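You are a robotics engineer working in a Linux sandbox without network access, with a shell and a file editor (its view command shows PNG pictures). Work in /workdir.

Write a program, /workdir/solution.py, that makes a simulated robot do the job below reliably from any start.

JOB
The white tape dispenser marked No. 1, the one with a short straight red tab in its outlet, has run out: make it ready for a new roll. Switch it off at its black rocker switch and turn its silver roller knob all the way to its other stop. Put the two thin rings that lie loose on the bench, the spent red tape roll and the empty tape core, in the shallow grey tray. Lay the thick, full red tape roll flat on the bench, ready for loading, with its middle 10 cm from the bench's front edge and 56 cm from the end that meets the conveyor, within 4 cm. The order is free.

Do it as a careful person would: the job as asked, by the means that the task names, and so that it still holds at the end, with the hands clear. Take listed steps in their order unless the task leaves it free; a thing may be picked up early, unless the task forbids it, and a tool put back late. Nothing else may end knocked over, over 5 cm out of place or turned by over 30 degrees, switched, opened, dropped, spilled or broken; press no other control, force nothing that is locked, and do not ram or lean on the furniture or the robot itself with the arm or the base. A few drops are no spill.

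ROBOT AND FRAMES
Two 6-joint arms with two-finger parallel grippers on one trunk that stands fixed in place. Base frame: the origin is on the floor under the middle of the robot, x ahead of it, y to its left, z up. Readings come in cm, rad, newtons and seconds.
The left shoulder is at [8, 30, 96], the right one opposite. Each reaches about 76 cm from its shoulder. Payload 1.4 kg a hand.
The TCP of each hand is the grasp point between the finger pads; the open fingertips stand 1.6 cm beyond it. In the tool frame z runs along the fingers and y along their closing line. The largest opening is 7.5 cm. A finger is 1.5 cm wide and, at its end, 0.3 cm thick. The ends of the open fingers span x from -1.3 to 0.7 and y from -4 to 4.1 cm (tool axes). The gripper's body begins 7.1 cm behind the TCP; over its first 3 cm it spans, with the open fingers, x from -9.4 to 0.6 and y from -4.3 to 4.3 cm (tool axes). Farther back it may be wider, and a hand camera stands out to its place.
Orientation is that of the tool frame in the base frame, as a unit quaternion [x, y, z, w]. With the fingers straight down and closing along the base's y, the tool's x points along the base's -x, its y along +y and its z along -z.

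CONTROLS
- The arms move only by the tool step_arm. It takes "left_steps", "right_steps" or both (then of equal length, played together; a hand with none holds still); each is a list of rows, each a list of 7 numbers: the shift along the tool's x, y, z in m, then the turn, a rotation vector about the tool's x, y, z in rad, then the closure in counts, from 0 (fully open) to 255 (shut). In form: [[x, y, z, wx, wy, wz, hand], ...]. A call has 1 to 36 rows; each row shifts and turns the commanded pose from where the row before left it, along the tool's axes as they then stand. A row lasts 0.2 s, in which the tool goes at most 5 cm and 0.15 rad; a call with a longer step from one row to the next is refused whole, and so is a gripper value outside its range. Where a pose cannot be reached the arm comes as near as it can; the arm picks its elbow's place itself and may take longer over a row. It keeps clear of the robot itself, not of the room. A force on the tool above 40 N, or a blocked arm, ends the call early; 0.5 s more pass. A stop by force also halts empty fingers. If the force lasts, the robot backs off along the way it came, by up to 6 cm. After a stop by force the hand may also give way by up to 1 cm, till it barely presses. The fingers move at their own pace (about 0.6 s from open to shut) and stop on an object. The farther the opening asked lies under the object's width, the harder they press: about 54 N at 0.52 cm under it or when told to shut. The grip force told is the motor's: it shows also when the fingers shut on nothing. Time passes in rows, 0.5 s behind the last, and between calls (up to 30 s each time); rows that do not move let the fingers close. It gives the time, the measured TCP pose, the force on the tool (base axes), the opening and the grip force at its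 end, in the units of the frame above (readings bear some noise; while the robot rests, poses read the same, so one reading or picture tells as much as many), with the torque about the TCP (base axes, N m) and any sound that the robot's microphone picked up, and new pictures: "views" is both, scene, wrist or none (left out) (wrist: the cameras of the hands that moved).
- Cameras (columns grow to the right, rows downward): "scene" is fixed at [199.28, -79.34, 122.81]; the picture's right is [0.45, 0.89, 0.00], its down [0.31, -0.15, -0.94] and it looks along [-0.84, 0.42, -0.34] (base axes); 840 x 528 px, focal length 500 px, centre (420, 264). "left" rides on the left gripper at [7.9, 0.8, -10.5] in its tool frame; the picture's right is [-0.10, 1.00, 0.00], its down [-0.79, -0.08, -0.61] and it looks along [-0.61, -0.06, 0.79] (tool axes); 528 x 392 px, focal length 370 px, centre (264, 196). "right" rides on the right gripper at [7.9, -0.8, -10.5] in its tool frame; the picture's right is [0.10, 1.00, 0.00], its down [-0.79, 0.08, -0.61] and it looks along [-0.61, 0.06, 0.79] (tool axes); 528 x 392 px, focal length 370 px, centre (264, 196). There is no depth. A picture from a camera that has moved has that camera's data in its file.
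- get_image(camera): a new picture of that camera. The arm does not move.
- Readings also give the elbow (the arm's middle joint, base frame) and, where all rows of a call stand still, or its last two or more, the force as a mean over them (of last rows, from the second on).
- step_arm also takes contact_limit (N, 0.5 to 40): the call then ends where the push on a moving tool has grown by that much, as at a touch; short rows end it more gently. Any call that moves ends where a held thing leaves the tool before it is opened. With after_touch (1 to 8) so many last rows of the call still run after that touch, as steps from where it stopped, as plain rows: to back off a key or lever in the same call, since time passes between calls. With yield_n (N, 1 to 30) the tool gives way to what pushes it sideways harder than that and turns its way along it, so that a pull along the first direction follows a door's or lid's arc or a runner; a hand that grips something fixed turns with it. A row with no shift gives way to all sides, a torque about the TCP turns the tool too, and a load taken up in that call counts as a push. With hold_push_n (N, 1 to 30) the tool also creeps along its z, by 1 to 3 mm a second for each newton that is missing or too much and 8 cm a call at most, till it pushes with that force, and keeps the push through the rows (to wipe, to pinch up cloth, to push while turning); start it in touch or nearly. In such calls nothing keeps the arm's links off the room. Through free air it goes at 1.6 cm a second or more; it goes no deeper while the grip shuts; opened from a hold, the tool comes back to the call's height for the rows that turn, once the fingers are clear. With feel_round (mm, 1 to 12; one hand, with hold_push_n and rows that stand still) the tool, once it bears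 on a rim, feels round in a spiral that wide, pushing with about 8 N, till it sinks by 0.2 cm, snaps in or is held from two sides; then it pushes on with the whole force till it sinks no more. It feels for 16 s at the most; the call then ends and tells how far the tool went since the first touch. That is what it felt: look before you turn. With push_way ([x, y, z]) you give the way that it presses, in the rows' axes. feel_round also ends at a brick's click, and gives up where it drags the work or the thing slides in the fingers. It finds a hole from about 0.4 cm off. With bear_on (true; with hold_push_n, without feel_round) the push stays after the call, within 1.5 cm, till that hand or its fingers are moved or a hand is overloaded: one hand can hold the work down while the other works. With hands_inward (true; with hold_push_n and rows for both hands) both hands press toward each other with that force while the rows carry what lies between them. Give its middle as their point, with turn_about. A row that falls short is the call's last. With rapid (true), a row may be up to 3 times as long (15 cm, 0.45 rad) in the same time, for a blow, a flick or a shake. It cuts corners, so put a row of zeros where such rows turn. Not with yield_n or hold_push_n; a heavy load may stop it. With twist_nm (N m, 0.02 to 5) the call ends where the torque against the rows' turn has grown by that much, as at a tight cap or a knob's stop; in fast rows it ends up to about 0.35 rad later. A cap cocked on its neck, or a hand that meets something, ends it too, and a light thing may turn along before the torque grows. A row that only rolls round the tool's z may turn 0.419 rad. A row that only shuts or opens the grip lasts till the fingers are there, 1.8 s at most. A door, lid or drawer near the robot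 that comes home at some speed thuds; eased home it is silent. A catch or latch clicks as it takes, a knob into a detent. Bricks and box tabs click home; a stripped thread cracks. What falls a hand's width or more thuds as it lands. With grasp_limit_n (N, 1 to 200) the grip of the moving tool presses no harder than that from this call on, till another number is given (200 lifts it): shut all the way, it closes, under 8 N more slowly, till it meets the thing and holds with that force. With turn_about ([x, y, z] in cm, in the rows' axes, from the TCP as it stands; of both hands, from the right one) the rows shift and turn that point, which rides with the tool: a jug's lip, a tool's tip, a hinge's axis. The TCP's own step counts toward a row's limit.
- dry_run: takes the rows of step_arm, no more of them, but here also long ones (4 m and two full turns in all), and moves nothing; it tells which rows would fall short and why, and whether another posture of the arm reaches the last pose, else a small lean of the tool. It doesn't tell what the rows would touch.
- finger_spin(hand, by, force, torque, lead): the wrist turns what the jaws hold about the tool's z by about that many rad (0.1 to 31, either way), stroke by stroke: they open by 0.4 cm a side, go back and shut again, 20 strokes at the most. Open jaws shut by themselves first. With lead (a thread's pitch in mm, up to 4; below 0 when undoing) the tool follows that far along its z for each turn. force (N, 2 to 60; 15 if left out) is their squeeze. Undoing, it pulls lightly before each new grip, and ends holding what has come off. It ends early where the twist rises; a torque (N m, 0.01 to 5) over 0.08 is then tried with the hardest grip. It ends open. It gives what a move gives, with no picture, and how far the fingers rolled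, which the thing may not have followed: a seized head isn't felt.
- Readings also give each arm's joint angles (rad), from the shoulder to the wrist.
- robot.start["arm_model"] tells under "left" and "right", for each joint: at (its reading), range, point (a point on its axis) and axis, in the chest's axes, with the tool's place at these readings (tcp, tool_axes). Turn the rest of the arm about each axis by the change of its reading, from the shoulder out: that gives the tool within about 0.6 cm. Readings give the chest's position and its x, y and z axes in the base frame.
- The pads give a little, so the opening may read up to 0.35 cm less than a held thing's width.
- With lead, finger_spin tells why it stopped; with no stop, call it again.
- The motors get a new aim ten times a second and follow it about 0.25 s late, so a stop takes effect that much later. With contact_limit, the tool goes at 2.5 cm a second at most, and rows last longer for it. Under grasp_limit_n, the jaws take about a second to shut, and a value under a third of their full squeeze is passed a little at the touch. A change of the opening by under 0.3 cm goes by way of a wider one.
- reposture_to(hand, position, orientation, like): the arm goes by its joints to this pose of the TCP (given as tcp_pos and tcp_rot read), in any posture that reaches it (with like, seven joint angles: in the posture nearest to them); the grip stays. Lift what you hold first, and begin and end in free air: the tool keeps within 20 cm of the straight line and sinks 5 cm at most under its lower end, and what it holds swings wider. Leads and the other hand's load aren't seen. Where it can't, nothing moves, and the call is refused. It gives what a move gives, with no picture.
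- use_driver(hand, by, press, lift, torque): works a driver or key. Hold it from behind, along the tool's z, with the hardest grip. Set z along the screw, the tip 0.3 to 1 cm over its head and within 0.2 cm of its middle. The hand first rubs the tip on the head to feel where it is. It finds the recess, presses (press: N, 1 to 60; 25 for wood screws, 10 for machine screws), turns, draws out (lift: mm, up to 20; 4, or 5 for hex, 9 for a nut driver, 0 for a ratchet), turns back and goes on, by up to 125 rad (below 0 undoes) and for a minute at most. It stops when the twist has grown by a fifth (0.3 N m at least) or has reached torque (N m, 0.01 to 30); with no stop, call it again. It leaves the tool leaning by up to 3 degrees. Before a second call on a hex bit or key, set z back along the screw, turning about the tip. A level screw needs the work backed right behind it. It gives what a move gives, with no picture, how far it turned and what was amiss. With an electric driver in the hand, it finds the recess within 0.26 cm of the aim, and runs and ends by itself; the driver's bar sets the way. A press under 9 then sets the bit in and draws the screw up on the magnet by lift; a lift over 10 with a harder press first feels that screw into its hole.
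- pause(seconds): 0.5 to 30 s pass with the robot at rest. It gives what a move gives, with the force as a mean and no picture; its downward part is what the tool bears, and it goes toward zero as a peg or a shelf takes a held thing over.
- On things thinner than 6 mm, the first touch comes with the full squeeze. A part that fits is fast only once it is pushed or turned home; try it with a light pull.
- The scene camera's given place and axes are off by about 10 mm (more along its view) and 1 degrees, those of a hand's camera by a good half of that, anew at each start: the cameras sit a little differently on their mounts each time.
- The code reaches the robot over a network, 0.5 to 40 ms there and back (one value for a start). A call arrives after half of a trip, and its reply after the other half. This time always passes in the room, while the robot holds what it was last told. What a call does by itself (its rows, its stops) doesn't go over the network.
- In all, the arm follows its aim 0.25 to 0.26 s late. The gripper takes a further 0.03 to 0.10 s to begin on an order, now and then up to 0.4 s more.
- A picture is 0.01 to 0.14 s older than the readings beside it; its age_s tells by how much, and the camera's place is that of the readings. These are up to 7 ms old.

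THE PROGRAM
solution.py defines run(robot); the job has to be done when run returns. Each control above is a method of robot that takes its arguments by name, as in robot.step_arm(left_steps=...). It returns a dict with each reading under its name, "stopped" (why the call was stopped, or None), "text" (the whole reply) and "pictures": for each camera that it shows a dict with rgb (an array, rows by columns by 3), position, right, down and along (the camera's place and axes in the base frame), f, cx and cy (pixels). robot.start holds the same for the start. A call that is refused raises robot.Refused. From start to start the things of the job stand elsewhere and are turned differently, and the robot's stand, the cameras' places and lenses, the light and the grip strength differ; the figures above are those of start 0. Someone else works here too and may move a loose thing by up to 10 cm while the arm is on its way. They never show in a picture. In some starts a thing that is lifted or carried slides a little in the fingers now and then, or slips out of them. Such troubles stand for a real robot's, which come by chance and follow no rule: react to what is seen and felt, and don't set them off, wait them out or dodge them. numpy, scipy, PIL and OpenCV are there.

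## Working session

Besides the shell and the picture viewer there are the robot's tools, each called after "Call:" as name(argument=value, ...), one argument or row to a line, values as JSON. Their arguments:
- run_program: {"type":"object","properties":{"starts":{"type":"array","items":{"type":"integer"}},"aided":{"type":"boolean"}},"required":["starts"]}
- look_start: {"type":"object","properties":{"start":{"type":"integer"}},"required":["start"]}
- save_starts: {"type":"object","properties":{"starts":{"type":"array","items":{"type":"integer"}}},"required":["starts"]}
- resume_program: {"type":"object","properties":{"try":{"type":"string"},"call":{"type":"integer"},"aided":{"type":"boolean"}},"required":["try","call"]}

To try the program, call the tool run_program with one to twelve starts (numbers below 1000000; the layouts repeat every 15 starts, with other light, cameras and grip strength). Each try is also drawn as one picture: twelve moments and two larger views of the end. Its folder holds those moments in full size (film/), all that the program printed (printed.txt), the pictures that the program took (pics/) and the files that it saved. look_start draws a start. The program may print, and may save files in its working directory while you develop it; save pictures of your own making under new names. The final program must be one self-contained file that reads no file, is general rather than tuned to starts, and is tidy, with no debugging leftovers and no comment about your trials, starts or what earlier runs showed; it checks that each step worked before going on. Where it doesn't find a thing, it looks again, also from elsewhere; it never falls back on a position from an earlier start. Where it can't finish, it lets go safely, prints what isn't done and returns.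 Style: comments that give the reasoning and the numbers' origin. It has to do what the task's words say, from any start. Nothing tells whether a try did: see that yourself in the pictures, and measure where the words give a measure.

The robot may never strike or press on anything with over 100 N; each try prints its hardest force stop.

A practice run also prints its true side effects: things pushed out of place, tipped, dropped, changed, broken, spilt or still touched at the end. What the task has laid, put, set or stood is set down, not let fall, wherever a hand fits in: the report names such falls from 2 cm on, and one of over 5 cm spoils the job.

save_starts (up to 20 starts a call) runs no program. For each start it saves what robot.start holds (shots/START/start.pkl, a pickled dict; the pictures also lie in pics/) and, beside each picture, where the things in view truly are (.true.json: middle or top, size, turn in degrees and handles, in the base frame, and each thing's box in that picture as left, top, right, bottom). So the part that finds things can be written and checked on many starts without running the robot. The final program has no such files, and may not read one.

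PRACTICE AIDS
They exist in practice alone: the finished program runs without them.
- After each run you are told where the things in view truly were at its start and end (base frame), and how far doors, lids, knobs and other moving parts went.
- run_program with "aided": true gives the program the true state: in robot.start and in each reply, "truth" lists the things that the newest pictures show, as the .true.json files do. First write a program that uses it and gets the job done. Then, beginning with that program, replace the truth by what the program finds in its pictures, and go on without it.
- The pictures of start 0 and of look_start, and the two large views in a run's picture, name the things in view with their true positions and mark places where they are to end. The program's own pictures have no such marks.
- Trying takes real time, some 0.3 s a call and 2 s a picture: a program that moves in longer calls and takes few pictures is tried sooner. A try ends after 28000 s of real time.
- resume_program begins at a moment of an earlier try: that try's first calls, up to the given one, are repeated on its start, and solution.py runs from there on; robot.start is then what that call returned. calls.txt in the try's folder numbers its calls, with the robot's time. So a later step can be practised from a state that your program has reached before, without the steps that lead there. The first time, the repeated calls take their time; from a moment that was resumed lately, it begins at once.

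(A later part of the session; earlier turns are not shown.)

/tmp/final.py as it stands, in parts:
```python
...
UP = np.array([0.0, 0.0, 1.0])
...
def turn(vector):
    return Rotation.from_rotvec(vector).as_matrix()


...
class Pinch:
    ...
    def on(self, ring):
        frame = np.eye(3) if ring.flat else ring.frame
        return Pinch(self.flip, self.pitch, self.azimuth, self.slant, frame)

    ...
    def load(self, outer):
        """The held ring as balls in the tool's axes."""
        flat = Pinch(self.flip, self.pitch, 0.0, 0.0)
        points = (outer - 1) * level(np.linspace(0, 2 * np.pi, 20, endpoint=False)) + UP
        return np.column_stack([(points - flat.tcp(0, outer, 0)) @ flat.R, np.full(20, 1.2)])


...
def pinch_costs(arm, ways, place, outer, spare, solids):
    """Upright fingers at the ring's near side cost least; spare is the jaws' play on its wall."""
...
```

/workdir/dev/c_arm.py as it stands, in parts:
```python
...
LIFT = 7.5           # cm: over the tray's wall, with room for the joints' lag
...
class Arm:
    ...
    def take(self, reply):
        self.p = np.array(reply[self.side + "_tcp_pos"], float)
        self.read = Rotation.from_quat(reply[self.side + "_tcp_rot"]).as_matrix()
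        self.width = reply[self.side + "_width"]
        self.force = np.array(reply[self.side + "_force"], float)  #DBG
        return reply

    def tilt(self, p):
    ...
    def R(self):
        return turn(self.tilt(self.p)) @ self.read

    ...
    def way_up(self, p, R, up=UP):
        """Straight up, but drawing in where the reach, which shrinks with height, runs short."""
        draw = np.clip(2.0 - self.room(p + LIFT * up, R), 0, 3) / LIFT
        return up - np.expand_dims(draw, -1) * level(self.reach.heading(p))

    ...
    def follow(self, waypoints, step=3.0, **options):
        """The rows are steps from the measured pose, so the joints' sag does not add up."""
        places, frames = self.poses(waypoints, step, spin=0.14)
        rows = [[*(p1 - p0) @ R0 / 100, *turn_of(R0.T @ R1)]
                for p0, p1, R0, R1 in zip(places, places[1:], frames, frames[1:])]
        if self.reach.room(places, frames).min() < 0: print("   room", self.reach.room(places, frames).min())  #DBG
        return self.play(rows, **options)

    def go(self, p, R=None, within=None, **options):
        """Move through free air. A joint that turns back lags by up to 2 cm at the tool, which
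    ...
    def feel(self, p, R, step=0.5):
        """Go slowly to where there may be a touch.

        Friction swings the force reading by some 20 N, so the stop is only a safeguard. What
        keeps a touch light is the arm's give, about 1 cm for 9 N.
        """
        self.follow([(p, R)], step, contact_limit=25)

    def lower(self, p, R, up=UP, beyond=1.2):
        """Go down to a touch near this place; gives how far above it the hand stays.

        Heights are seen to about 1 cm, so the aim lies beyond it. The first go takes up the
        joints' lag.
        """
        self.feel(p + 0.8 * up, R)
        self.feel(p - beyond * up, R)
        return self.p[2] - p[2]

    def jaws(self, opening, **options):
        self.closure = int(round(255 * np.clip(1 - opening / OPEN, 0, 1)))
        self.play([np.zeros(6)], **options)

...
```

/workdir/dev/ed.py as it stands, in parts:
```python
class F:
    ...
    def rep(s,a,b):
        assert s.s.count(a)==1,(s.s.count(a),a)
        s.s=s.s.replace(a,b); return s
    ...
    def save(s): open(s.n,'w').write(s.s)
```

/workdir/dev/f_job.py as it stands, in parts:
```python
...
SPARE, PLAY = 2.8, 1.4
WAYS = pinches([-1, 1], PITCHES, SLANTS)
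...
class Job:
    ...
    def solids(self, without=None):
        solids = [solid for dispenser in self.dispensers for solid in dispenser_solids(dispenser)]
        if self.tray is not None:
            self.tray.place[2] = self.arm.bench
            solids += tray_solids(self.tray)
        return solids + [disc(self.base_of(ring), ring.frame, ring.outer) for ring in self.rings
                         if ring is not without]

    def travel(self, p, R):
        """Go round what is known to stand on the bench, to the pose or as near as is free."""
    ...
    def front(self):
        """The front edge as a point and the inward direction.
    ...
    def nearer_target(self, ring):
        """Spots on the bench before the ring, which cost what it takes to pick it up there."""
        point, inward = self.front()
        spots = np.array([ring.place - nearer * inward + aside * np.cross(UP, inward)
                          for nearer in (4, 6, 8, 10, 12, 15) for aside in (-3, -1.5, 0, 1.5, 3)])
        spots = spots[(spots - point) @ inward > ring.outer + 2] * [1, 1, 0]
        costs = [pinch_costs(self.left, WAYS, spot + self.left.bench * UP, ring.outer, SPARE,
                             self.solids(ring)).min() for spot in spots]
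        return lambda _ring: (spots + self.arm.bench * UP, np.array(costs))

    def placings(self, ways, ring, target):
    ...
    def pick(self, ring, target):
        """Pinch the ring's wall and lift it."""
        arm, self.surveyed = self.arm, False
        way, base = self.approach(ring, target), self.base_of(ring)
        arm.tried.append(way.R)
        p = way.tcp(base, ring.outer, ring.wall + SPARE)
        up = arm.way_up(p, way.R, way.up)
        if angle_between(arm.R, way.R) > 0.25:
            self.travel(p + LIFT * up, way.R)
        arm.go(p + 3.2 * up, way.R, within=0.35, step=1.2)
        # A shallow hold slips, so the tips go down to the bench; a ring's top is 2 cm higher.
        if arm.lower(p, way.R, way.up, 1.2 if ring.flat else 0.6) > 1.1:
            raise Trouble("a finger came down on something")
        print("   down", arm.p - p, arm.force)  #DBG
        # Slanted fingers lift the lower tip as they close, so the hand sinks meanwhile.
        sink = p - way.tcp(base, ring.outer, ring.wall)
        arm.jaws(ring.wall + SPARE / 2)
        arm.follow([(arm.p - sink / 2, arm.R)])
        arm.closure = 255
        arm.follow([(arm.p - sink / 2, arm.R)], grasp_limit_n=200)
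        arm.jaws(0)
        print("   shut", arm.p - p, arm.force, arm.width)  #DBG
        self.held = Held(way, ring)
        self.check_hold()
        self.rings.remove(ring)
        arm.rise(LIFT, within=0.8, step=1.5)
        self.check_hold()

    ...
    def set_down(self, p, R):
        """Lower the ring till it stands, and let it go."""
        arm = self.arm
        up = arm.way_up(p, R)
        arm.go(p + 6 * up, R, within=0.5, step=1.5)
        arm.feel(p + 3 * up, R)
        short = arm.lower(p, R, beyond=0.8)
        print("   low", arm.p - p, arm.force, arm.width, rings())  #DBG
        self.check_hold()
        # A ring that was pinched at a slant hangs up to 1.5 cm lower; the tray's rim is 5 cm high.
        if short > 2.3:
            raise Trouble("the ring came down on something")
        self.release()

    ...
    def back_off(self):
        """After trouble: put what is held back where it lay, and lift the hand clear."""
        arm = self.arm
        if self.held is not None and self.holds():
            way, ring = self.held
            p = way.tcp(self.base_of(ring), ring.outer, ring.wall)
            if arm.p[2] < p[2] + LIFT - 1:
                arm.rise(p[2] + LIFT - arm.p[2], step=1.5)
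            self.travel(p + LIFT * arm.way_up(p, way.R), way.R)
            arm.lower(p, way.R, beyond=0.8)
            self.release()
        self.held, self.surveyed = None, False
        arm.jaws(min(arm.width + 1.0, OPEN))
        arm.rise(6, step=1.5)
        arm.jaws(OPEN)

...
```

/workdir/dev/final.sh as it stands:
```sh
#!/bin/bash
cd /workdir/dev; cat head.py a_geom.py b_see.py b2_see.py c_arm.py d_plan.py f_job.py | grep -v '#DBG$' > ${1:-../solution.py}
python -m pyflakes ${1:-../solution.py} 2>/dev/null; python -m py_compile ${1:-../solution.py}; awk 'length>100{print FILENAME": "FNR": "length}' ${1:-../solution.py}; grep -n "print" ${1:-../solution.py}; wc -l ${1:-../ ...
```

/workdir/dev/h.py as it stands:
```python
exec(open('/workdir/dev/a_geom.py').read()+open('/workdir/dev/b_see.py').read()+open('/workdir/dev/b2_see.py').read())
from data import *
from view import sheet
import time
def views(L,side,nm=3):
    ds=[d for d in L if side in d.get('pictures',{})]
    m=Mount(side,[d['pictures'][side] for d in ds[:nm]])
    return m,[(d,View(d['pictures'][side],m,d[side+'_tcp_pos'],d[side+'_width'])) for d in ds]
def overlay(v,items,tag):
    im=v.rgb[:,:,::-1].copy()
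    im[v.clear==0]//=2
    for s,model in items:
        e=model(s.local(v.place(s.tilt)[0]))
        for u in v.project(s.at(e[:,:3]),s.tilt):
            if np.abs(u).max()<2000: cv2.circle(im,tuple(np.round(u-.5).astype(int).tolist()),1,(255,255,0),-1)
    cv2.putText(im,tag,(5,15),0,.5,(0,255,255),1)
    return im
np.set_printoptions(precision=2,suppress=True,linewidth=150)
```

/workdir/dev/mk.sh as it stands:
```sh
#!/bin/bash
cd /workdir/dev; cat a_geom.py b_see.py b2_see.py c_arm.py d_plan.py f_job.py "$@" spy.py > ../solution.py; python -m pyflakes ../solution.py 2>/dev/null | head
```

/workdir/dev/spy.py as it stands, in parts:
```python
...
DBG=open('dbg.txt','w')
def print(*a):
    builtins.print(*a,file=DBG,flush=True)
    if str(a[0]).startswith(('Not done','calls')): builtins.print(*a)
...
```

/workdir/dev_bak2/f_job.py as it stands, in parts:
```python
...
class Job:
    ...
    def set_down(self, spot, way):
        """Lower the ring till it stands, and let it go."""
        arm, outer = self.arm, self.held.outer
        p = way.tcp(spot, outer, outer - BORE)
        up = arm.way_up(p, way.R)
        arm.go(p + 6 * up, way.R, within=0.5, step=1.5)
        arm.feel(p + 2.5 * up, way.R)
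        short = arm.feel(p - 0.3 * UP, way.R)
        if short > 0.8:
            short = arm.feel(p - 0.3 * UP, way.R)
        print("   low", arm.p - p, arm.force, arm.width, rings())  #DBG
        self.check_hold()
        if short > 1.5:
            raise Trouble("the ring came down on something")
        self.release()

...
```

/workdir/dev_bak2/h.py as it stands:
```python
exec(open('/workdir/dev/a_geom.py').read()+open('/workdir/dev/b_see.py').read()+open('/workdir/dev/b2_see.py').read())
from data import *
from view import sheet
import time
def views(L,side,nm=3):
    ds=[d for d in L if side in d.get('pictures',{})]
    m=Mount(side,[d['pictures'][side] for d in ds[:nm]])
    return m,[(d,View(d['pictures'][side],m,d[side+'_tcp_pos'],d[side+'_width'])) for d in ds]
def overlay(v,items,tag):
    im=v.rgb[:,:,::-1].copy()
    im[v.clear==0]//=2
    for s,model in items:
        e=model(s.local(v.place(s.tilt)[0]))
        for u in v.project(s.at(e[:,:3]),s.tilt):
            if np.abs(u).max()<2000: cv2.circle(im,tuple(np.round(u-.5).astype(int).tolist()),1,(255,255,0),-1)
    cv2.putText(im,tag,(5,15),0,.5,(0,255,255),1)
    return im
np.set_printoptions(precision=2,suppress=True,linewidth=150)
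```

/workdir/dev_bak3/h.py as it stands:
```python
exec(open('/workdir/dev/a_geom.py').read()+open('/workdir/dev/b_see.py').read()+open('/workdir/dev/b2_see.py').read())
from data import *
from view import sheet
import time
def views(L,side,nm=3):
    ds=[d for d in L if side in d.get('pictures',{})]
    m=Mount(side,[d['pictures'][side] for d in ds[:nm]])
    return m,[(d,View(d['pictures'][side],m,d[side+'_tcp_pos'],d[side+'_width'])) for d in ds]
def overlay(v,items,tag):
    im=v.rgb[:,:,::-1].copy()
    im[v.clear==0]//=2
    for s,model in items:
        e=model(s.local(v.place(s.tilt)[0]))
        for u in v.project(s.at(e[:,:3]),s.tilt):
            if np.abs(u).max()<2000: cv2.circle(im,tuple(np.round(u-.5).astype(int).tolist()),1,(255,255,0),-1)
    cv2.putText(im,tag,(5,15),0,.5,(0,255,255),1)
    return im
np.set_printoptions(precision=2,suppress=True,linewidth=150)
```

```bash
cd /workdir; grep -H "stop:" runs/0{17,18,19,2}*/dbg.txt | cut -c1-220; ls runs | wc -l; cd dev; cat > t43.py <<'E'
from hh import *
import glob
np.set_printoptions(precision=1,suppress=True,linewidth=200)
for r in sorted(glob.glob('/workdir/runs/025*')):
    L=pickle.load(open(r+'/log.pkl','rb'))
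    i=0
    while i<len(L):
        d=L[i]
        if 'contact_limit' in d['kw'] and d['tag'][-4:] not in ('swit','turn'):
            side='left' if 'left_steps' in d['kw'] else 'right'; out=[]
            while 'contact_limit' in L[i]['kw']:
                a=L[i-1]; p=np.array(a[side+'_tcp_pos']); R=Rotation.from_quat(a[side+'_tcp_rot']).as_matrix()
                z0=p[2]
                for row in L[i]['kw'][side+'_steps']:
                    p=p+R@np.array(row[:3])*100; R=R@turn(row[3:6])
                out.append(f"want {z0-p[2]:.1f} lag {L[i][side+'_tcp_pos'][2]-p[2]:.1f} F{L[i][side+'_force'][2]:.0f}"); i+=1
            print(r[-8:],i,side[0],'w',d[side+'_width'],' | '.join(out))
        i+=1
E
python t43.py
```

```text
runs/018_start57/dbg.txt:   stop: stopped in row 1 (left hand): the held thing left the tool; the commanded pose is now the measured one [56.87 29.42 85.77] [-0.3 -0.3  0.1]
runs/019_start62/dbg.txt:   stop: stopped in row 1 (left hand): the held thing left the tool; the commanded pose is now the measured one [55.16 34.77 86.11] [ 1.5 -0.8  1.1]
runs/019_start62/dbg.txt:   stop: stopped in row 1 (left hand): the held thing left the tool; the commanded pose is now the measured one [49.82 36.19 86.16] [-4.6 -1.2 -1.2]
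runs/025_start101/dbg.txt:   stop: stopped in row 1 (left hand): the force on the tool passed its limit at 40 N (the readings are from after the  [48.54 23.75 78.57] [2.  0.3 0.7]
runs/025_start109/dbg.txt:   stop: stopped in row 1 (left hand): the held thing left the tool; the commanded pose is now the measured one [56.55 24.26 86.23] [-2.3  0.4 -0.4]
runs/025_start70/dbg.txt:   stop: stopped in row 14 (right hand): the arm was blocked; the commanded pose is now the measured one [61.46 -0.51 82.66] [-3.  -2.   0.3]
59
start101 90 l w 3.22 want 2.2 lag 1.0 F0 | want 3.0 lag 0.8 F2
start101 104 l w 0.36 want 3.0 lag 0.2 F1 | want 2.4 lag -0.1 F2 | want 1.5 lag 0.2 F2
start101 127 l w 3.16 want 2.1 lag 1.6 F1 | want 3.6 lag 1.2 F4
start101 142 l w 0.29 want 2.7 lag -0.3 F1 | want 1.9 lag 0.0 F-0 | want 1.6 lag 0.8 F4
start101 164 l w 5.26 want 2.5 lag 0.3 F5 | want 2.3 lag 1.0 F11
start101 176 l w 2.56 want 2.9 lag 0.0 F1 | want 2.2 lag 0.1 F1 | want 1.7 lag 1.1 F2
start109 89 l w 3.25 want 2.5 lag 0.3 F1 | want 2.3 lag 1.1 F5
start109 102 l w 0.35 want 2.9 lag 0.4 F1 | want 2.6 lag -0.0 F2 | want 1.6 lag 0.6 F3
start109 125 l w 3.24 want 1.6 lag 1.3 F1 | want 3.3 lag 1.5 F4
start109 139 l w 0.27 want 2.6 lag 0.0 F0 | want 2.2 lag 0.3 F1 | want 1.9 lag 1.5 F3
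start109 161 l w 5.25 want 2.6 lag 0.3 F3 | want 2.3 lag 1.3 F8
start109 187 l w 5.24 want 2.4 lag 1.1 F2 | want 3.1 lag 1.4 F6
start109 199 l w 2.54 want 3.0 lag -0.1 F0 | want 2.1 lag -0.2 F-0 | want 1.4 lag 1.4 F2
start127 90 l w 3.23 want 2.6 lag -0.0 F-1 | want 2.0 lag 0.9 F4
start127 108 l w 0.35 want 2.6 lag 1.0 F-0 | want 3.2 lag -0.0 F0 | want 1.6 lag 0.4 F1
start127 130 l w 3.16 want 2.5 lag -0.2 F0 | want 1.8 lag 1.3 F6
start127 143 l w 0.26 want 3.2 lag -0.2 F0 | want 2.0 lag 0.3 F1 | want 1.9 lag 1.2 F2
start127 165 l w 5.27 want 2.5 lag 0.5 F2 | want 2.5 lag 1.0 F8
start127 177 l w 2.53 want 3.2 lag -0.3 F-0 | want 1.9 lag -0.2 F-2 | want 1.4 lag 1.3 F1
start134 92 l w 3.25 want 2.0 lag 0.7 F2 | want 2.7 lag 0.9 F6
start134 106 l w 0.37 want 2.9 lag 0.1 F1 | want 2.3 lag 0.1 F1 | want 1.7 lag 0.6 F6
start134 129 l w 3.26 want 2.0 lag 0.6 F-0 | want 2.6 lag 1.3 F3
start134 142 l w 0.3 want 3.2 lag 0.3 F1 | want 2.5 lag 0.1 F2 | want 1.7 lag 0.9 F3
start134 166 l w 5.21 want 2.3 lag 0.4 F2 | want 2.4 lag 0.9 F8
start134 178 l w 2.49 want 3.3 lag -0.0 F0 | want 2.2 lag 0.1 F-0 | want 1.7 lag 0.9 F3
start135 90 l w 3.17 want 2.6 lag 0.4 F1 | want 2.4 lag 0.8 F6
start135 103 l w 0.37 want 3.3 lag -0.3 F1 | want 1.9 lag 0.1 F1 | want 1.7 lag 0.2 F2
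start135 126 l w 3.13 want 2.4 lag 0.3 F2 | want 2.3 lag 1.3 F4
start135 140 l w 0.32 want 2.6 lag -0.5 F0 | want 1.7 lag 0.4 F1 | want 2.0 lag 1.3 F3
start135 163 l w 5.2 want 2.3 lag 0.2 F1 | want 2.2 lag 0.9 F8
start135 175 l w 2.54 want 2.9 lag -0.4 F-2 | want 1.8 lag 0.6 F-0 | want 2.2 lag 1.1 F3
start145 86 l w 3.19 want 2.4 lag -0.2 F1 | want 1.8 lag 1.0 F4
start145 99 l w 0.38 want 2.8 lag -0.4 F-0 | want 1.8 lag 0.0 F0 | want 1.6 lag 0.6 F3
start145 123 r w 3.14 want 2.6 lag 0.2 F2 | want 2.2 lag 1.2 F5
start145 136 r w 0.26 want 2.8 lag 0.2 F0 | want 2.4 lag 0.2 F0 | want 1.8 lag 1.4 F7
start145 158 l w 3.2 want 2.5 lag -0.3 F1 | want 1.7 lag 1.2 F5
start145 182 l w 3.16 want 2.3 lag 0.4 F1 | want 2.4 lag 1.2 F4
start145 196 l w 0.28 want 2.8 lag 0.0 F1 | want 2.2 lag 0.1 F1 | want 1.7 lag 0.9 F4
start145 218 l w 5.2 want 2.5 lag 0.4 F3 | want 2.4 lag 1.0 F6
start145 230 l w 2.53 want 2.8 lag 0.2 F-0 | want 2.4 lag -0.3 F-0 | want 1.3 lag 1.2 F0
start179 89 l w 3.23 want 2.4 lag 0.5 F2 | want 2.5 lag 0.9 F7
start179 102 l w 0.36 want 3.1 lag -0.2 F1 | want 2.0 lag 0.2 F2 | want 1.8 lag 0.3 F1
start179 124 l w 3.23 want 2.3 lag 0.1 F0 | want 2.1 lag 1.2 F6
start179 137 l w 0.32 want 3.0 lag -0.1 F2 | want 2.1 lag 0.1 F3 | want 1.7 lag 0.5 F2
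start179 160 l w 5.2 want 2.2 lag 0.6 F3 | want 2.6 lag 0.8 F8
start179 172 l w 2.5 want 3.3 lag -0.1 F1 | want 2.1 lag -0.3 F-1 | want 1.3 lag 0.9 F-0
_start70 90 l w 3.15 want 2.5 lag -0.3 F1 | want 1.7 lag 1.1 F5
_start70 103 l w 0.36 want 3.1 lag -0.1 F0 | want 2.1 lag -0.0 F0 | want 1.6 lag 0.5 F0
_start70 126 r w 3.31 want 2.1 lag -0.4 F0 | want 1.6 lag 1.4 F5
_start70 138 r w 0.25 want 3.4 lag 2.9 F6 | want 5.1 lag 4.6 F15 | want 6.2 lag 6.2 F0
_start70 142 r w 0.25 want 8.4 lag 0.0 F2 | want 1.6 lag 1.6 F2
_start70 173 r w 3.23 want 2.6 lag -0.6 F1 | want 1.4 lag 1.4 F5
_start70 185 r w 0.27 want 3.4 lag 0.8 F1 | want 3.0 lag 0.4 F2 | want 2.0 lag 1.7 F5
_start70 208 l w 3.22 want 2.6 lag -0.0 F1 | want 2.0 lag 1.0 F4
_start70 222 l w 0.3 want 2.6 lag 0.2 F1 | want 2.4 lag 0.1 F2 | want 1.7 lag 0.8 F3
_start70 244 l w 5.3 want 2.5 lag 0.6 F1 | want 2.6 lag 1.0 F6
_start70 267 l w 5.27 want 2.4 lag 0.4 F3 | want 2.4 lag 1.0 F8
_start70 279 l w 2.57 want 3.0 lag -0.4 F-2 | want 1.8 lag 0.2 F-1 | want 1.8 lag 1.3 F2
```

```bash
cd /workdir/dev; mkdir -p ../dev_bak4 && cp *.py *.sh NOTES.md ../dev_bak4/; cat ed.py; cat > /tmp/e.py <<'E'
from ed import F
F('c_arm.py').rep('''    def lower(self, p, R, up=UP, beyond=1.2):
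        """Go down to a touch near this place; gives how far above it the hand stays.

        Heights are seen to about 1 cm, so the aim lies beyond it. The first go takes up the
        joints' lag.
        """
        self.feel(p + 0.8 * up, R)
        self.feel(p - beyond * up, R)
        return self.p[2] - p[2]
''','''    def lower(self, p, R, up, heights=(3, 0.8, -0.8)):
        """Go down in stages to a touch near this place; gives how far above it the hand stays.

        Heights are seen to about 1 cm, so the last aim lies beyond it. The joints lag by up to
        2 cm; a hand that trails by more has met something, and is not pushed on.
        """
        for height in heights:
            self.feel(p + height * up, R)
            if self.p[2] > p[2] + height + 2.3:
                break
        return self.p[2] - p[2]
''').save()
F('f_job.py').rep('''        if arm.lower(p, way.R, way.up, 1.2 if ring.flat else 0.6) > 1.1:
''','''        if arm.lower(p, way.R, way.up, (0.8, -1.2 if ring.flat else -0.6)) > 1.1:
''').rep('''        arm.follow([(arm.p - sink / 2, arm.R)], grasp_limit_n=200)
        arm.jaws(0)
        print("   shut", arm.p - p, arm.force, arm.width)  #DBG
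''','''        arm.follow([(arm.p - sink / 2, arm.R)], grasp_limit_n=15)
        print("   soft", arm.p - p, arm.force, arm.width, arm.squeeze)  #DBG
        arm.jaws(0, grasp_limit_n=200)  # the full squeeze only once the ring has settled
        print("   shut", arm.p - p, arm.force, arm.width, arm.squeeze)  #DBG
''').rep('''        arm.feel(p + 3 * up, R)
        short = arm.lower(p, R, beyond=0.8)
''','''        short = arm.lower(p, R, up)
''').rep('''            self.travel(p + LIFT * arm.way_up(p, way.R), way.R)
            arm.lower(p, way.R, beyond=0.8)
''','''            up = arm.way_up(p, way.R)
            self.travel(p + LIFT * up, way.R)
            arm.go(p + 6 * up, way.R, within=0.5, step=1.5)
            arm.lower(p, way.R, up)
''').rep('''        """Spots on the bench before the ring, which cost what it takes to pick it up there."""
        point, inward = self.front()
''','''        """Spots on the bench before the ring, which cost what it takes to pick it up there."""
        (point, inward), solids = self.front(), self.solids(ring)
''').rep('''        costs = [pinch_costs(self.left, WAYS, spot + self.left.bench * UP, ring.outer, SPARE,
                             self.solids(ring)).min() for spot in spots]
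        return lambda _ring: (spots + self.arm.bench * UP, np.array(costs))
''','''        seen = spots + self.left.bench * UP
        costs = [pinch_costs(self.left, WAYS, at, ring.outer, SPARE, solids).min() for at in seen]
        # The two hands read a place up to 2 cm apart, so twice that is kept off other things.
        gaps = np.min([solid(seen + UP) for solid in solids], 0) - ring.outer
        return lambda _ring: (spots + self.arm.bench * UP, costs + np.maximum(4 - gaps, 0) ** 2)
''').save()
F('c_arm.py').rep('''        self.force = np.array(reply[self.side + "_force"], float)  #DBG
''','''        self.force = np.array(reply[self.side + "_force"], float)  #DBG
        self.squeeze = reply[self.side + "_gripper_force"]  #DBG
''').save()
E
PYTHONPATH=. python /tmp/e.py; ./final.sh /tmp/final.py; ./mk.sh
```

```text
class F:
    def __init__(s,n): s.n=n; s.s=open(n).read()
    def rep(s,a,b):
        assert s.s.count(a)==1,(s.s.count(a),a)
        s.s=s.s.replace(a,b); return s
    def between(s,a,b,new):
        i=s.s.index(a); j=s.s.index(b,i) if b else len(s.s); s.s=s.s[:i]+new+s.s[j:]; return s
    def save(s): open(s.n,'w').write(s.s)
/tmp/final.py: 520: 101
/tmp/final.py: 656: 101
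/tmp/final.py: 1498: 101
/tmp/final.py: 1664: 101
1749:            print(f"Not done: {name} ({trouble}).")
1749 /tmp/final.py
```

```bash
cd /workdir/dev; sed -n 1,300p b_see.py
```

```text
# ----------------------------------------------------------------------------------------------
# Seeing. The hand's place is read to a few mm, but its attitude only to some degrees. So each
# thing is fitted by its known shape together with the tilt of the hand about the TCP, which
# gives its place relative to the fingers in a truly level frame.
# ----------------------------------------------------------------------------------------------

# The fingertip that the cameras see as the end of each finger's outline (tool x, z); it lies
# half a finger's thickness outside the pad.
TIP = np.array([0.45, 0.0, 1.5])
# Outlines of the two open fingers in the right camera (the left one sees them mirrored): the
# tip's mean pixel, then rows below the tip with the left and right border in pixels.
FINGER_ROWS = [0, 2, 6, 12, 20, 30, 60, 100, 150, 260]
FINGER_OUTLINES = [
    ((161, 153), [-2.5, -4.1, -7.5, -12.2, -18.6, -26.8, -59, -108, -175, -330],
     [2.5, 4.1, 5.1, 5.5, 5.8, 5.4, 2.1, -3.6, -11, -25]),
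    ((364, 170), [-2.5, -4.1, -5.6, -7.5, -9.8, -10.6, -11.1, -10.6, -9.6, -8],
     [2.5, 4.1, 7.1, 11.6, 17.1, 24.2, 51, 93, 150, 280])]
# The hand cameras on their grippers, from the robot's description (right hand; left mirrored).
CAMERA_PLACE = np.array([7.9, -0.8, -10.5])
CAMERA_AXES = np.array([[0.1, 0.995, 0.0], [-0.788, 0.079, -0.61], [-0.607, 0.061, 0.792]]).T


def finger_polygon(index, tip):
    _, left, right = FINGER_OUTLINES[index]
    outline = np.vstack([np.column_stack([left, FINGER_ROWS]),
                         np.column_stack([right, FINGER_ROWS])[::-1]])
    return outline + tip


def draw(shape, polygons):
    """An antialiased mask of polygons given in pixel-corner coordinates."""
    canvas = np.zeros((4 * shape[0], 4 * shape[1]), np.uint8)
    for polygon in polygons:
        cv2.fillPoly(canvas, [np.round(4 * np.asarray(polygon) - 0.5).astype(np.int32)], 255)
    return cv2.resize(canvas, shape[::-1], interpolation=cv2.INTER_AREA).astype(np.float32) / 255


def peak_offset(before, top, after):
    return np.clip(0.5 * (before - after) / np.minimum(before - 2 * top + after, -1e-9), -0.5, 0.5)


class Mount:
    """Where a hand's camera truly sits and how it tints, found from its own open fingers."""

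    def __init__(self, side, pictures):
        self.mirrored = side == "left"
        images = np.array([p["rgb"][:, ::-1] if self.mirrored else p["rgb"] for p in pictures])
        # These two patches lie well inside the outlines of the fingers, which are a plain grey.
        tint = np.median([cv2.blur(image[270:330, left:left + 50].astype(np.float32), (5, 5))
                          for image in images for left in (70, 400)], axis=(0, 1, 2))
        self.gains = tint[1] / tint
        backdrop = np.mean([self.not_finger(self.balanced(image)) for image in images], 0)
        backdrop = np.minimum(backdrop / 0.6, 1).astype(np.float32)
        self.shape, self.f = backdrop.shape, pictures[0]["f"]
        self.centre = np.array([pictures[0]["cx"], pictures[0]["cy"]])
        self.tips, matches = zip(*(self.find_tip(backdrop, i) for i in (0, 1)))

        def misfit(shift):
            return np.concatenate([(self.tip_pixel(i, 7.5, shift) - self.tips[i]) for i in (0, 1)])
        self.offset = least_squares(misfit, np.zeros(3)).x
        # The two tips have to agree: a degree of the camera's roll parts them by 2 pixels each.
        self.match = min(matches) * (np.abs(misfit(self.offset)).max() < 4)
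        self.shift = self.offset * [-1 if self.mirrored else 1, 1, 1]

    def balanced(self, rgb):
        """Without the camera's tint and some of its grain; what is burnt out stays white."""
        image = rgb * self.gains
        image = np.where(rgb >= 250, image.max(2, keepdims=True), image)
        return cv2.GaussianBlur(image.astype(np.float32), (0, 0), 0.7)

    @staticmethod
    def not_finger(image):
        """The fingers are dark and colourless; what lies behind them changes between views."""
        grey = image.mean(2)
        colour = np.ptp(image, axis=2) / (grey + 20)
        return np.clip(np.maximum((colour - 0.12) / 0.2, (grey - 115) / 60), 0, 1)

    @staticmethod
    def find_tip(backdrop, index):
        # The mount is off by up to 2 cm, which moves a tip by up to 55 pixels.
        u, v = FINGER_OUTLINES[index][0]
        template = 1 - draw((36, 48), [finger_polygon(index, (24, 12))])
        window = backdrop[v - 67:v + 79, u - 79:u + 79]
        mean, square = (cv2.matchTemplate(image, np.ones_like(template), cv2.TM_CCORR)
                        / template.size for image in (window, window ** 2))
        # A correlation, with a floor under the variance so that an even patch cannot score.
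        score = (cv2.matchTemplate(window, template, cv2.TM_CCOEFF) / template.size
                 / np.sqrt(template.var() * np.maximum(square - mean ** 2, 0.04)))
        row, col = np.add(np.unravel_index(score[1:-1, 1:-1].argmax(), (109, 109)), 1)
        tip = np.array([u - 55 + col + peak_offset(*score[row, col - 1:col + 2]),
                        v - 55 + row + peak_offset(*score[row - 1:row + 2, col])])
        return tip, score[row, col]

    def tip_pixel(self, index, opening, offset):
        tip = TIP + [0, (2 * index - 1) * (opening / 2 + 0.15), 0]
        seen = (tip - CAMERA_PLACE) @ CAMERA_AXES - offset
        return self.centre + self.f * seen[:2] / seen[2]

    def clear(self, opening):
        """The pixels that the fingers leave free at this opening."""
        polygons = []
        for index in (0, 1):
            polygon = finger_polygon(index, self.tip_pixel(index, opening, self.offset))
            # The finger's root is nearer to the camera and so travels farther in the picture.
            depth = (polygon[:, 1] - polygon[0, 1]) / 150
            inward = (1 - 2 * index) * (7.5 - opening) * 6 * depth
            polygons += [polygon, polygon + np.outer(inward, [1, 0])]
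        hidden = cv2.dilate(draw(self.shape, polygons), np.ones((11, 11))) > 0.1
        hidden[335:] = True  # the gripper's rail
        return ~hidden[:, ::-1] if self.mirrored else ~hidden


class View:
    """One picture of a hand's camera, with the maps that the finders work on.

    known is the error of the hand's attitude as far as it has been seen, or None; the finders
    look for the rest of the tilt.
    """

    def __init__(self, picture, mount, tcp, opening, known=None):
        self.axes = np.array([picture["right"], picture["down"], picture["along"]], float).T
        self.eye = np.array(picture["position"]) + self.axes @ mount.shift
        self.f, self.centre = picture["f"], np.array([picture["cx"], picture["cy"]])
        self.tcp = np.array(tcp, float)
        self.known, self.doubt = np.zeros(3), 0.07  # the attitude is off by 2 to 6 degrees
        if known is not None:
            self.straighten(known)
        self.tray = None
        self.clear = mount.clear(opening).astype(np.float32)
        self.rgb = picture["rgb"]  #DBG
        red, green, blue = cv2.split(mount.balanced(picture["rgb"]))
        grey = (red + green + blue) / 3
        # Ratios, since the exposure changes from view to view.
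        self.light = np.log(green + 25)
        self.red = (red - green) / (grey + 25)
        self.red_light = np.log(red + 25)

    def straighten(self, known):
        """About 1.5 degrees change with the posture and so stay in doubt."""
        T = turn(known) @ turn(-self.known)
        self.eye, self.axes = self.tcp + T @ (self.eye - self.tcp), T @ self.axes
        self.known, self.doubt = known, 0.025

    def without_red(self):
        """The same view with the rings left out, since they may lie over other things."""
        view = copy.copy(self)
        view.clear, view.tray = self.clear * (cv2.dilate(self.red, np.ones((9, 9))) < 0.1), None
        return view

    def place(self, tilt):
        """The camera's place and axes if the hand is tilted by this much about the TCP."""
        T = turn([tilt[0], tilt[1], 0])
        return self.tcp + T @ (self.eye - self.tcp), T @ self.axes

    def project(self, points, tilt=(0, 0)):
        eye, axes = self.place(tilt)
        seen = (points - eye) @ axes
        return self.centre + self.f * seen[..., :2] / np.maximum(seen[..., 2:], 0.1)

    @staticmethod
    def sample(image, pixels):
        flat = (pixels.reshape(len(pixels), -1, 2) - 0.5).astype(np.float32)
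        values = cv2.remap(image, np.clip(flat, -9, 9999), None, cv2.INTER_LINEAR)
        return values.reshape(pixels.shape[:-1])

    def read(self, image, points, tilt=(0, 0)):
        """The map's values at these places, and whether each is in sight."""
        pixels = self.project(points, tilt)
        free = (self.sample(self.clear, pixels) > 0.99) & ~self.screened(points)
        return self.sample(image, pixels), free

    def screened(self, points):
        """Whether a wall of the tray stands between the camera and these low places."""
        if self.tray is None:
            return np.zeros(points.shape[:-1], bool)
        start, eye = self.tray.local(points), self.tray.local(self.eye)
        at_rim = start + (eye - start) * (TRAY_HEIGHT - start[..., 2:]) / (eye[2] - start[..., 2:])
        inside, through = (np.all(np.abs(p[..., :2]) < TRAY_RIM - 0.4, -1) for p in (start, at_rim))
        return (inside != through) & (start[..., 2] < TRAY_HEIGHT)


class Sighting:
    """A thing's place and turn, the tilt of the hand that saw it, and how well its edges fit.

    The state of a ring that lies or leans on another thing has two more numbers, its own tilt.
    """

    def __init__(self, state, fit=0.0, seen=0.0):
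        self.state = np.array(state, float)
        self.place, self.yaw = self.state[:3], self.state[3]
        self.tilt, self.lean = self.state[4:6], self.state[6:]
        self.fit, self.seen = fit, seen

    @property
    def flat(self):
        return not len(self.lean)

    @property
    def frame(self):
        return turn([0, 0, self.yaw] if self.flat else [*self.lean, 0])

    def at(self, local):
        return self.place + np.asarray(local, float) @ self.frame.T

    def local(self, points):
        return (points - self.place) @ self.frame

    def anew(self):
        """The guess to begin with in another picture."""
        return Sighting([*self.state[:4], 0, 0, *self.lean])

    def distance(self, place):
        return np.linalg.norm((self.place - place)[:2])


def line(start, end, side, channel, count):
    """Edge points: place, direction, the way to the side where the map is higher, and map."""
    start, end = np.array(start, float), np.array(end, float)
    points = start + np.linspace(0, 1, count)[:, None] * (end - start)
    return np.hstack([points, np.tile([*unit(end - start), *side, channel], (count, 1))])


def arc(radius, height, angles, outward, channel):
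    out = level(angles)
    return np.hstack([radius * out + height * UP, level(angles + np.pi / 2), outward * out,
                      np.full((len(out), 1), channel)])


# How far (pixels) from the model's edges those of the picture are sought, round by round.
NEAR, MIDDLING, WIDE = (10, 7, 5, 3, 3), (14, 10, 7, 5, 3, 3), (22, 15, 10, 7, 5, 3, 3)


def fit_edges(view, maps, model, guess, height, reaches=NEAR, spread=20.0):
    """Move a model till its edges lie on those of the picture.

    maps are (image, least step) pairs; model(eye) lists the edges seen from eye; height is the
    thing's expected z and how far that may be off; spread tells the same of the guessed place.
    """
    now = guess
    for reach in reaches:
        edges = model(now.local(view.place(now.tilt)[0]))
        points = edges[:, :3]
        pixels, ahead, aside = (view.project(now.at(points + 0.01 * way), now.tilt)
                                for way in (0, edges[:, 3:6], edges[:, 6:9]))
        normal = unit(ahead - pixels + 1e-9)[:, ::-1] * [1, -1]
        normal *= np.sign(np.sum(normal * (aside - pixels), 1))[:, None]
        steps = np.arange(-reach - 2, reach + 3)
        probes = pixels[:, None] + normal[:, None] * steps[:, None]
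        profile = np.zeros(probes.shape[:2])
        for channel, (image, least) in enumerate(maps):
            profile += (edges[:, 9:] == channel) * view.sample(image, probes) / least
        free = view.sample(view.clear, probes) > 0.99
        slope = (profile[:, 2:] - profile[:, :-2]) * free[:, 2:] * free[:, :-2]
        crest = (slope[:, 1:-1] >= slope[:, :-2]) & (slope[:, 1:-1] >= slope[:, 2:])
        strength = np.sqrt(np.maximum(slope[:, 1:-1], 0)) * crest
        best = np.argmax(strength * np.exp(-0.7 * (steps[2:-2] / reach) ** 2), 1)
        rows = np.arange(len(best))
        offset = steps[best + 2] + peak_offset(*(slope[rows, best + k] for k in (0, 1, 2)))
        in_sight = free[:, reach:reach + 5].all(1) & ~view.screened(now.at(points))
        found = in_sight & (strength[rows, best] > 1)
        if found.sum() < 12:
            return Sighting(now.state)
        targets, normal = (pixels + normal * offset[:, None])[found], normal[found]

        def gaps(state):
            trial = Sighting(state)
            return np.sum((view.project(trial.at(points[found]), trial.tilt) - targets) * normal, 1)

        def misfit(state):
            # Errors along one edge go together, so its points count for less than their number.
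            gap = gaps(state) / (0.2 * reach)
            return np.concatenate([0.6 * np.sign(gap) * np.sqrt(np.log1p(gap ** 2)),
                                   state[4:6] / view.doubt, [(state[2] - height[0]) / height[1]],
                                   (state - guess.state)[:2] / spread,
                                   (state - now.state)[[0, 1, 3]] / [8, 8, 0.5],
                                   (state - now.state)[6:] / 0.5])
        state = least_squares(misfit, now.state, max_nfev=15,
                              x_scale=[1] * 3 + [0.05] * len(now.state[3:])).x
        now = Sighting(state, np.sum(np.abs(gaps(state)) < 1.6) / in_sight.sum(), in_sight.mean())
    return now


def distinct(sightings, apart):
    kept = []
    for one in sorted(sightings, key=lambda s: -s.fit * (1 + s.seen)):
        if all(one.distance(other.place) > apart for other in kept):
            kept.append(one)
    return kept


def fit_again(fit, last):
    """Fit a thing from close by, where 1 cm is 30 pixels and a fit can catch on the wrong edge.

    So it is begun at the last place seen, and then at places round that till it comes out well.
    """
    circle, tries = level(np.arange(6) * np.pi / 3), []
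    for shift in np.vstack([0 * UP, 1.2 * circle, 2.4 * circle @ about(UP, np.pi / 6)]):
        guess = last.anew()
```

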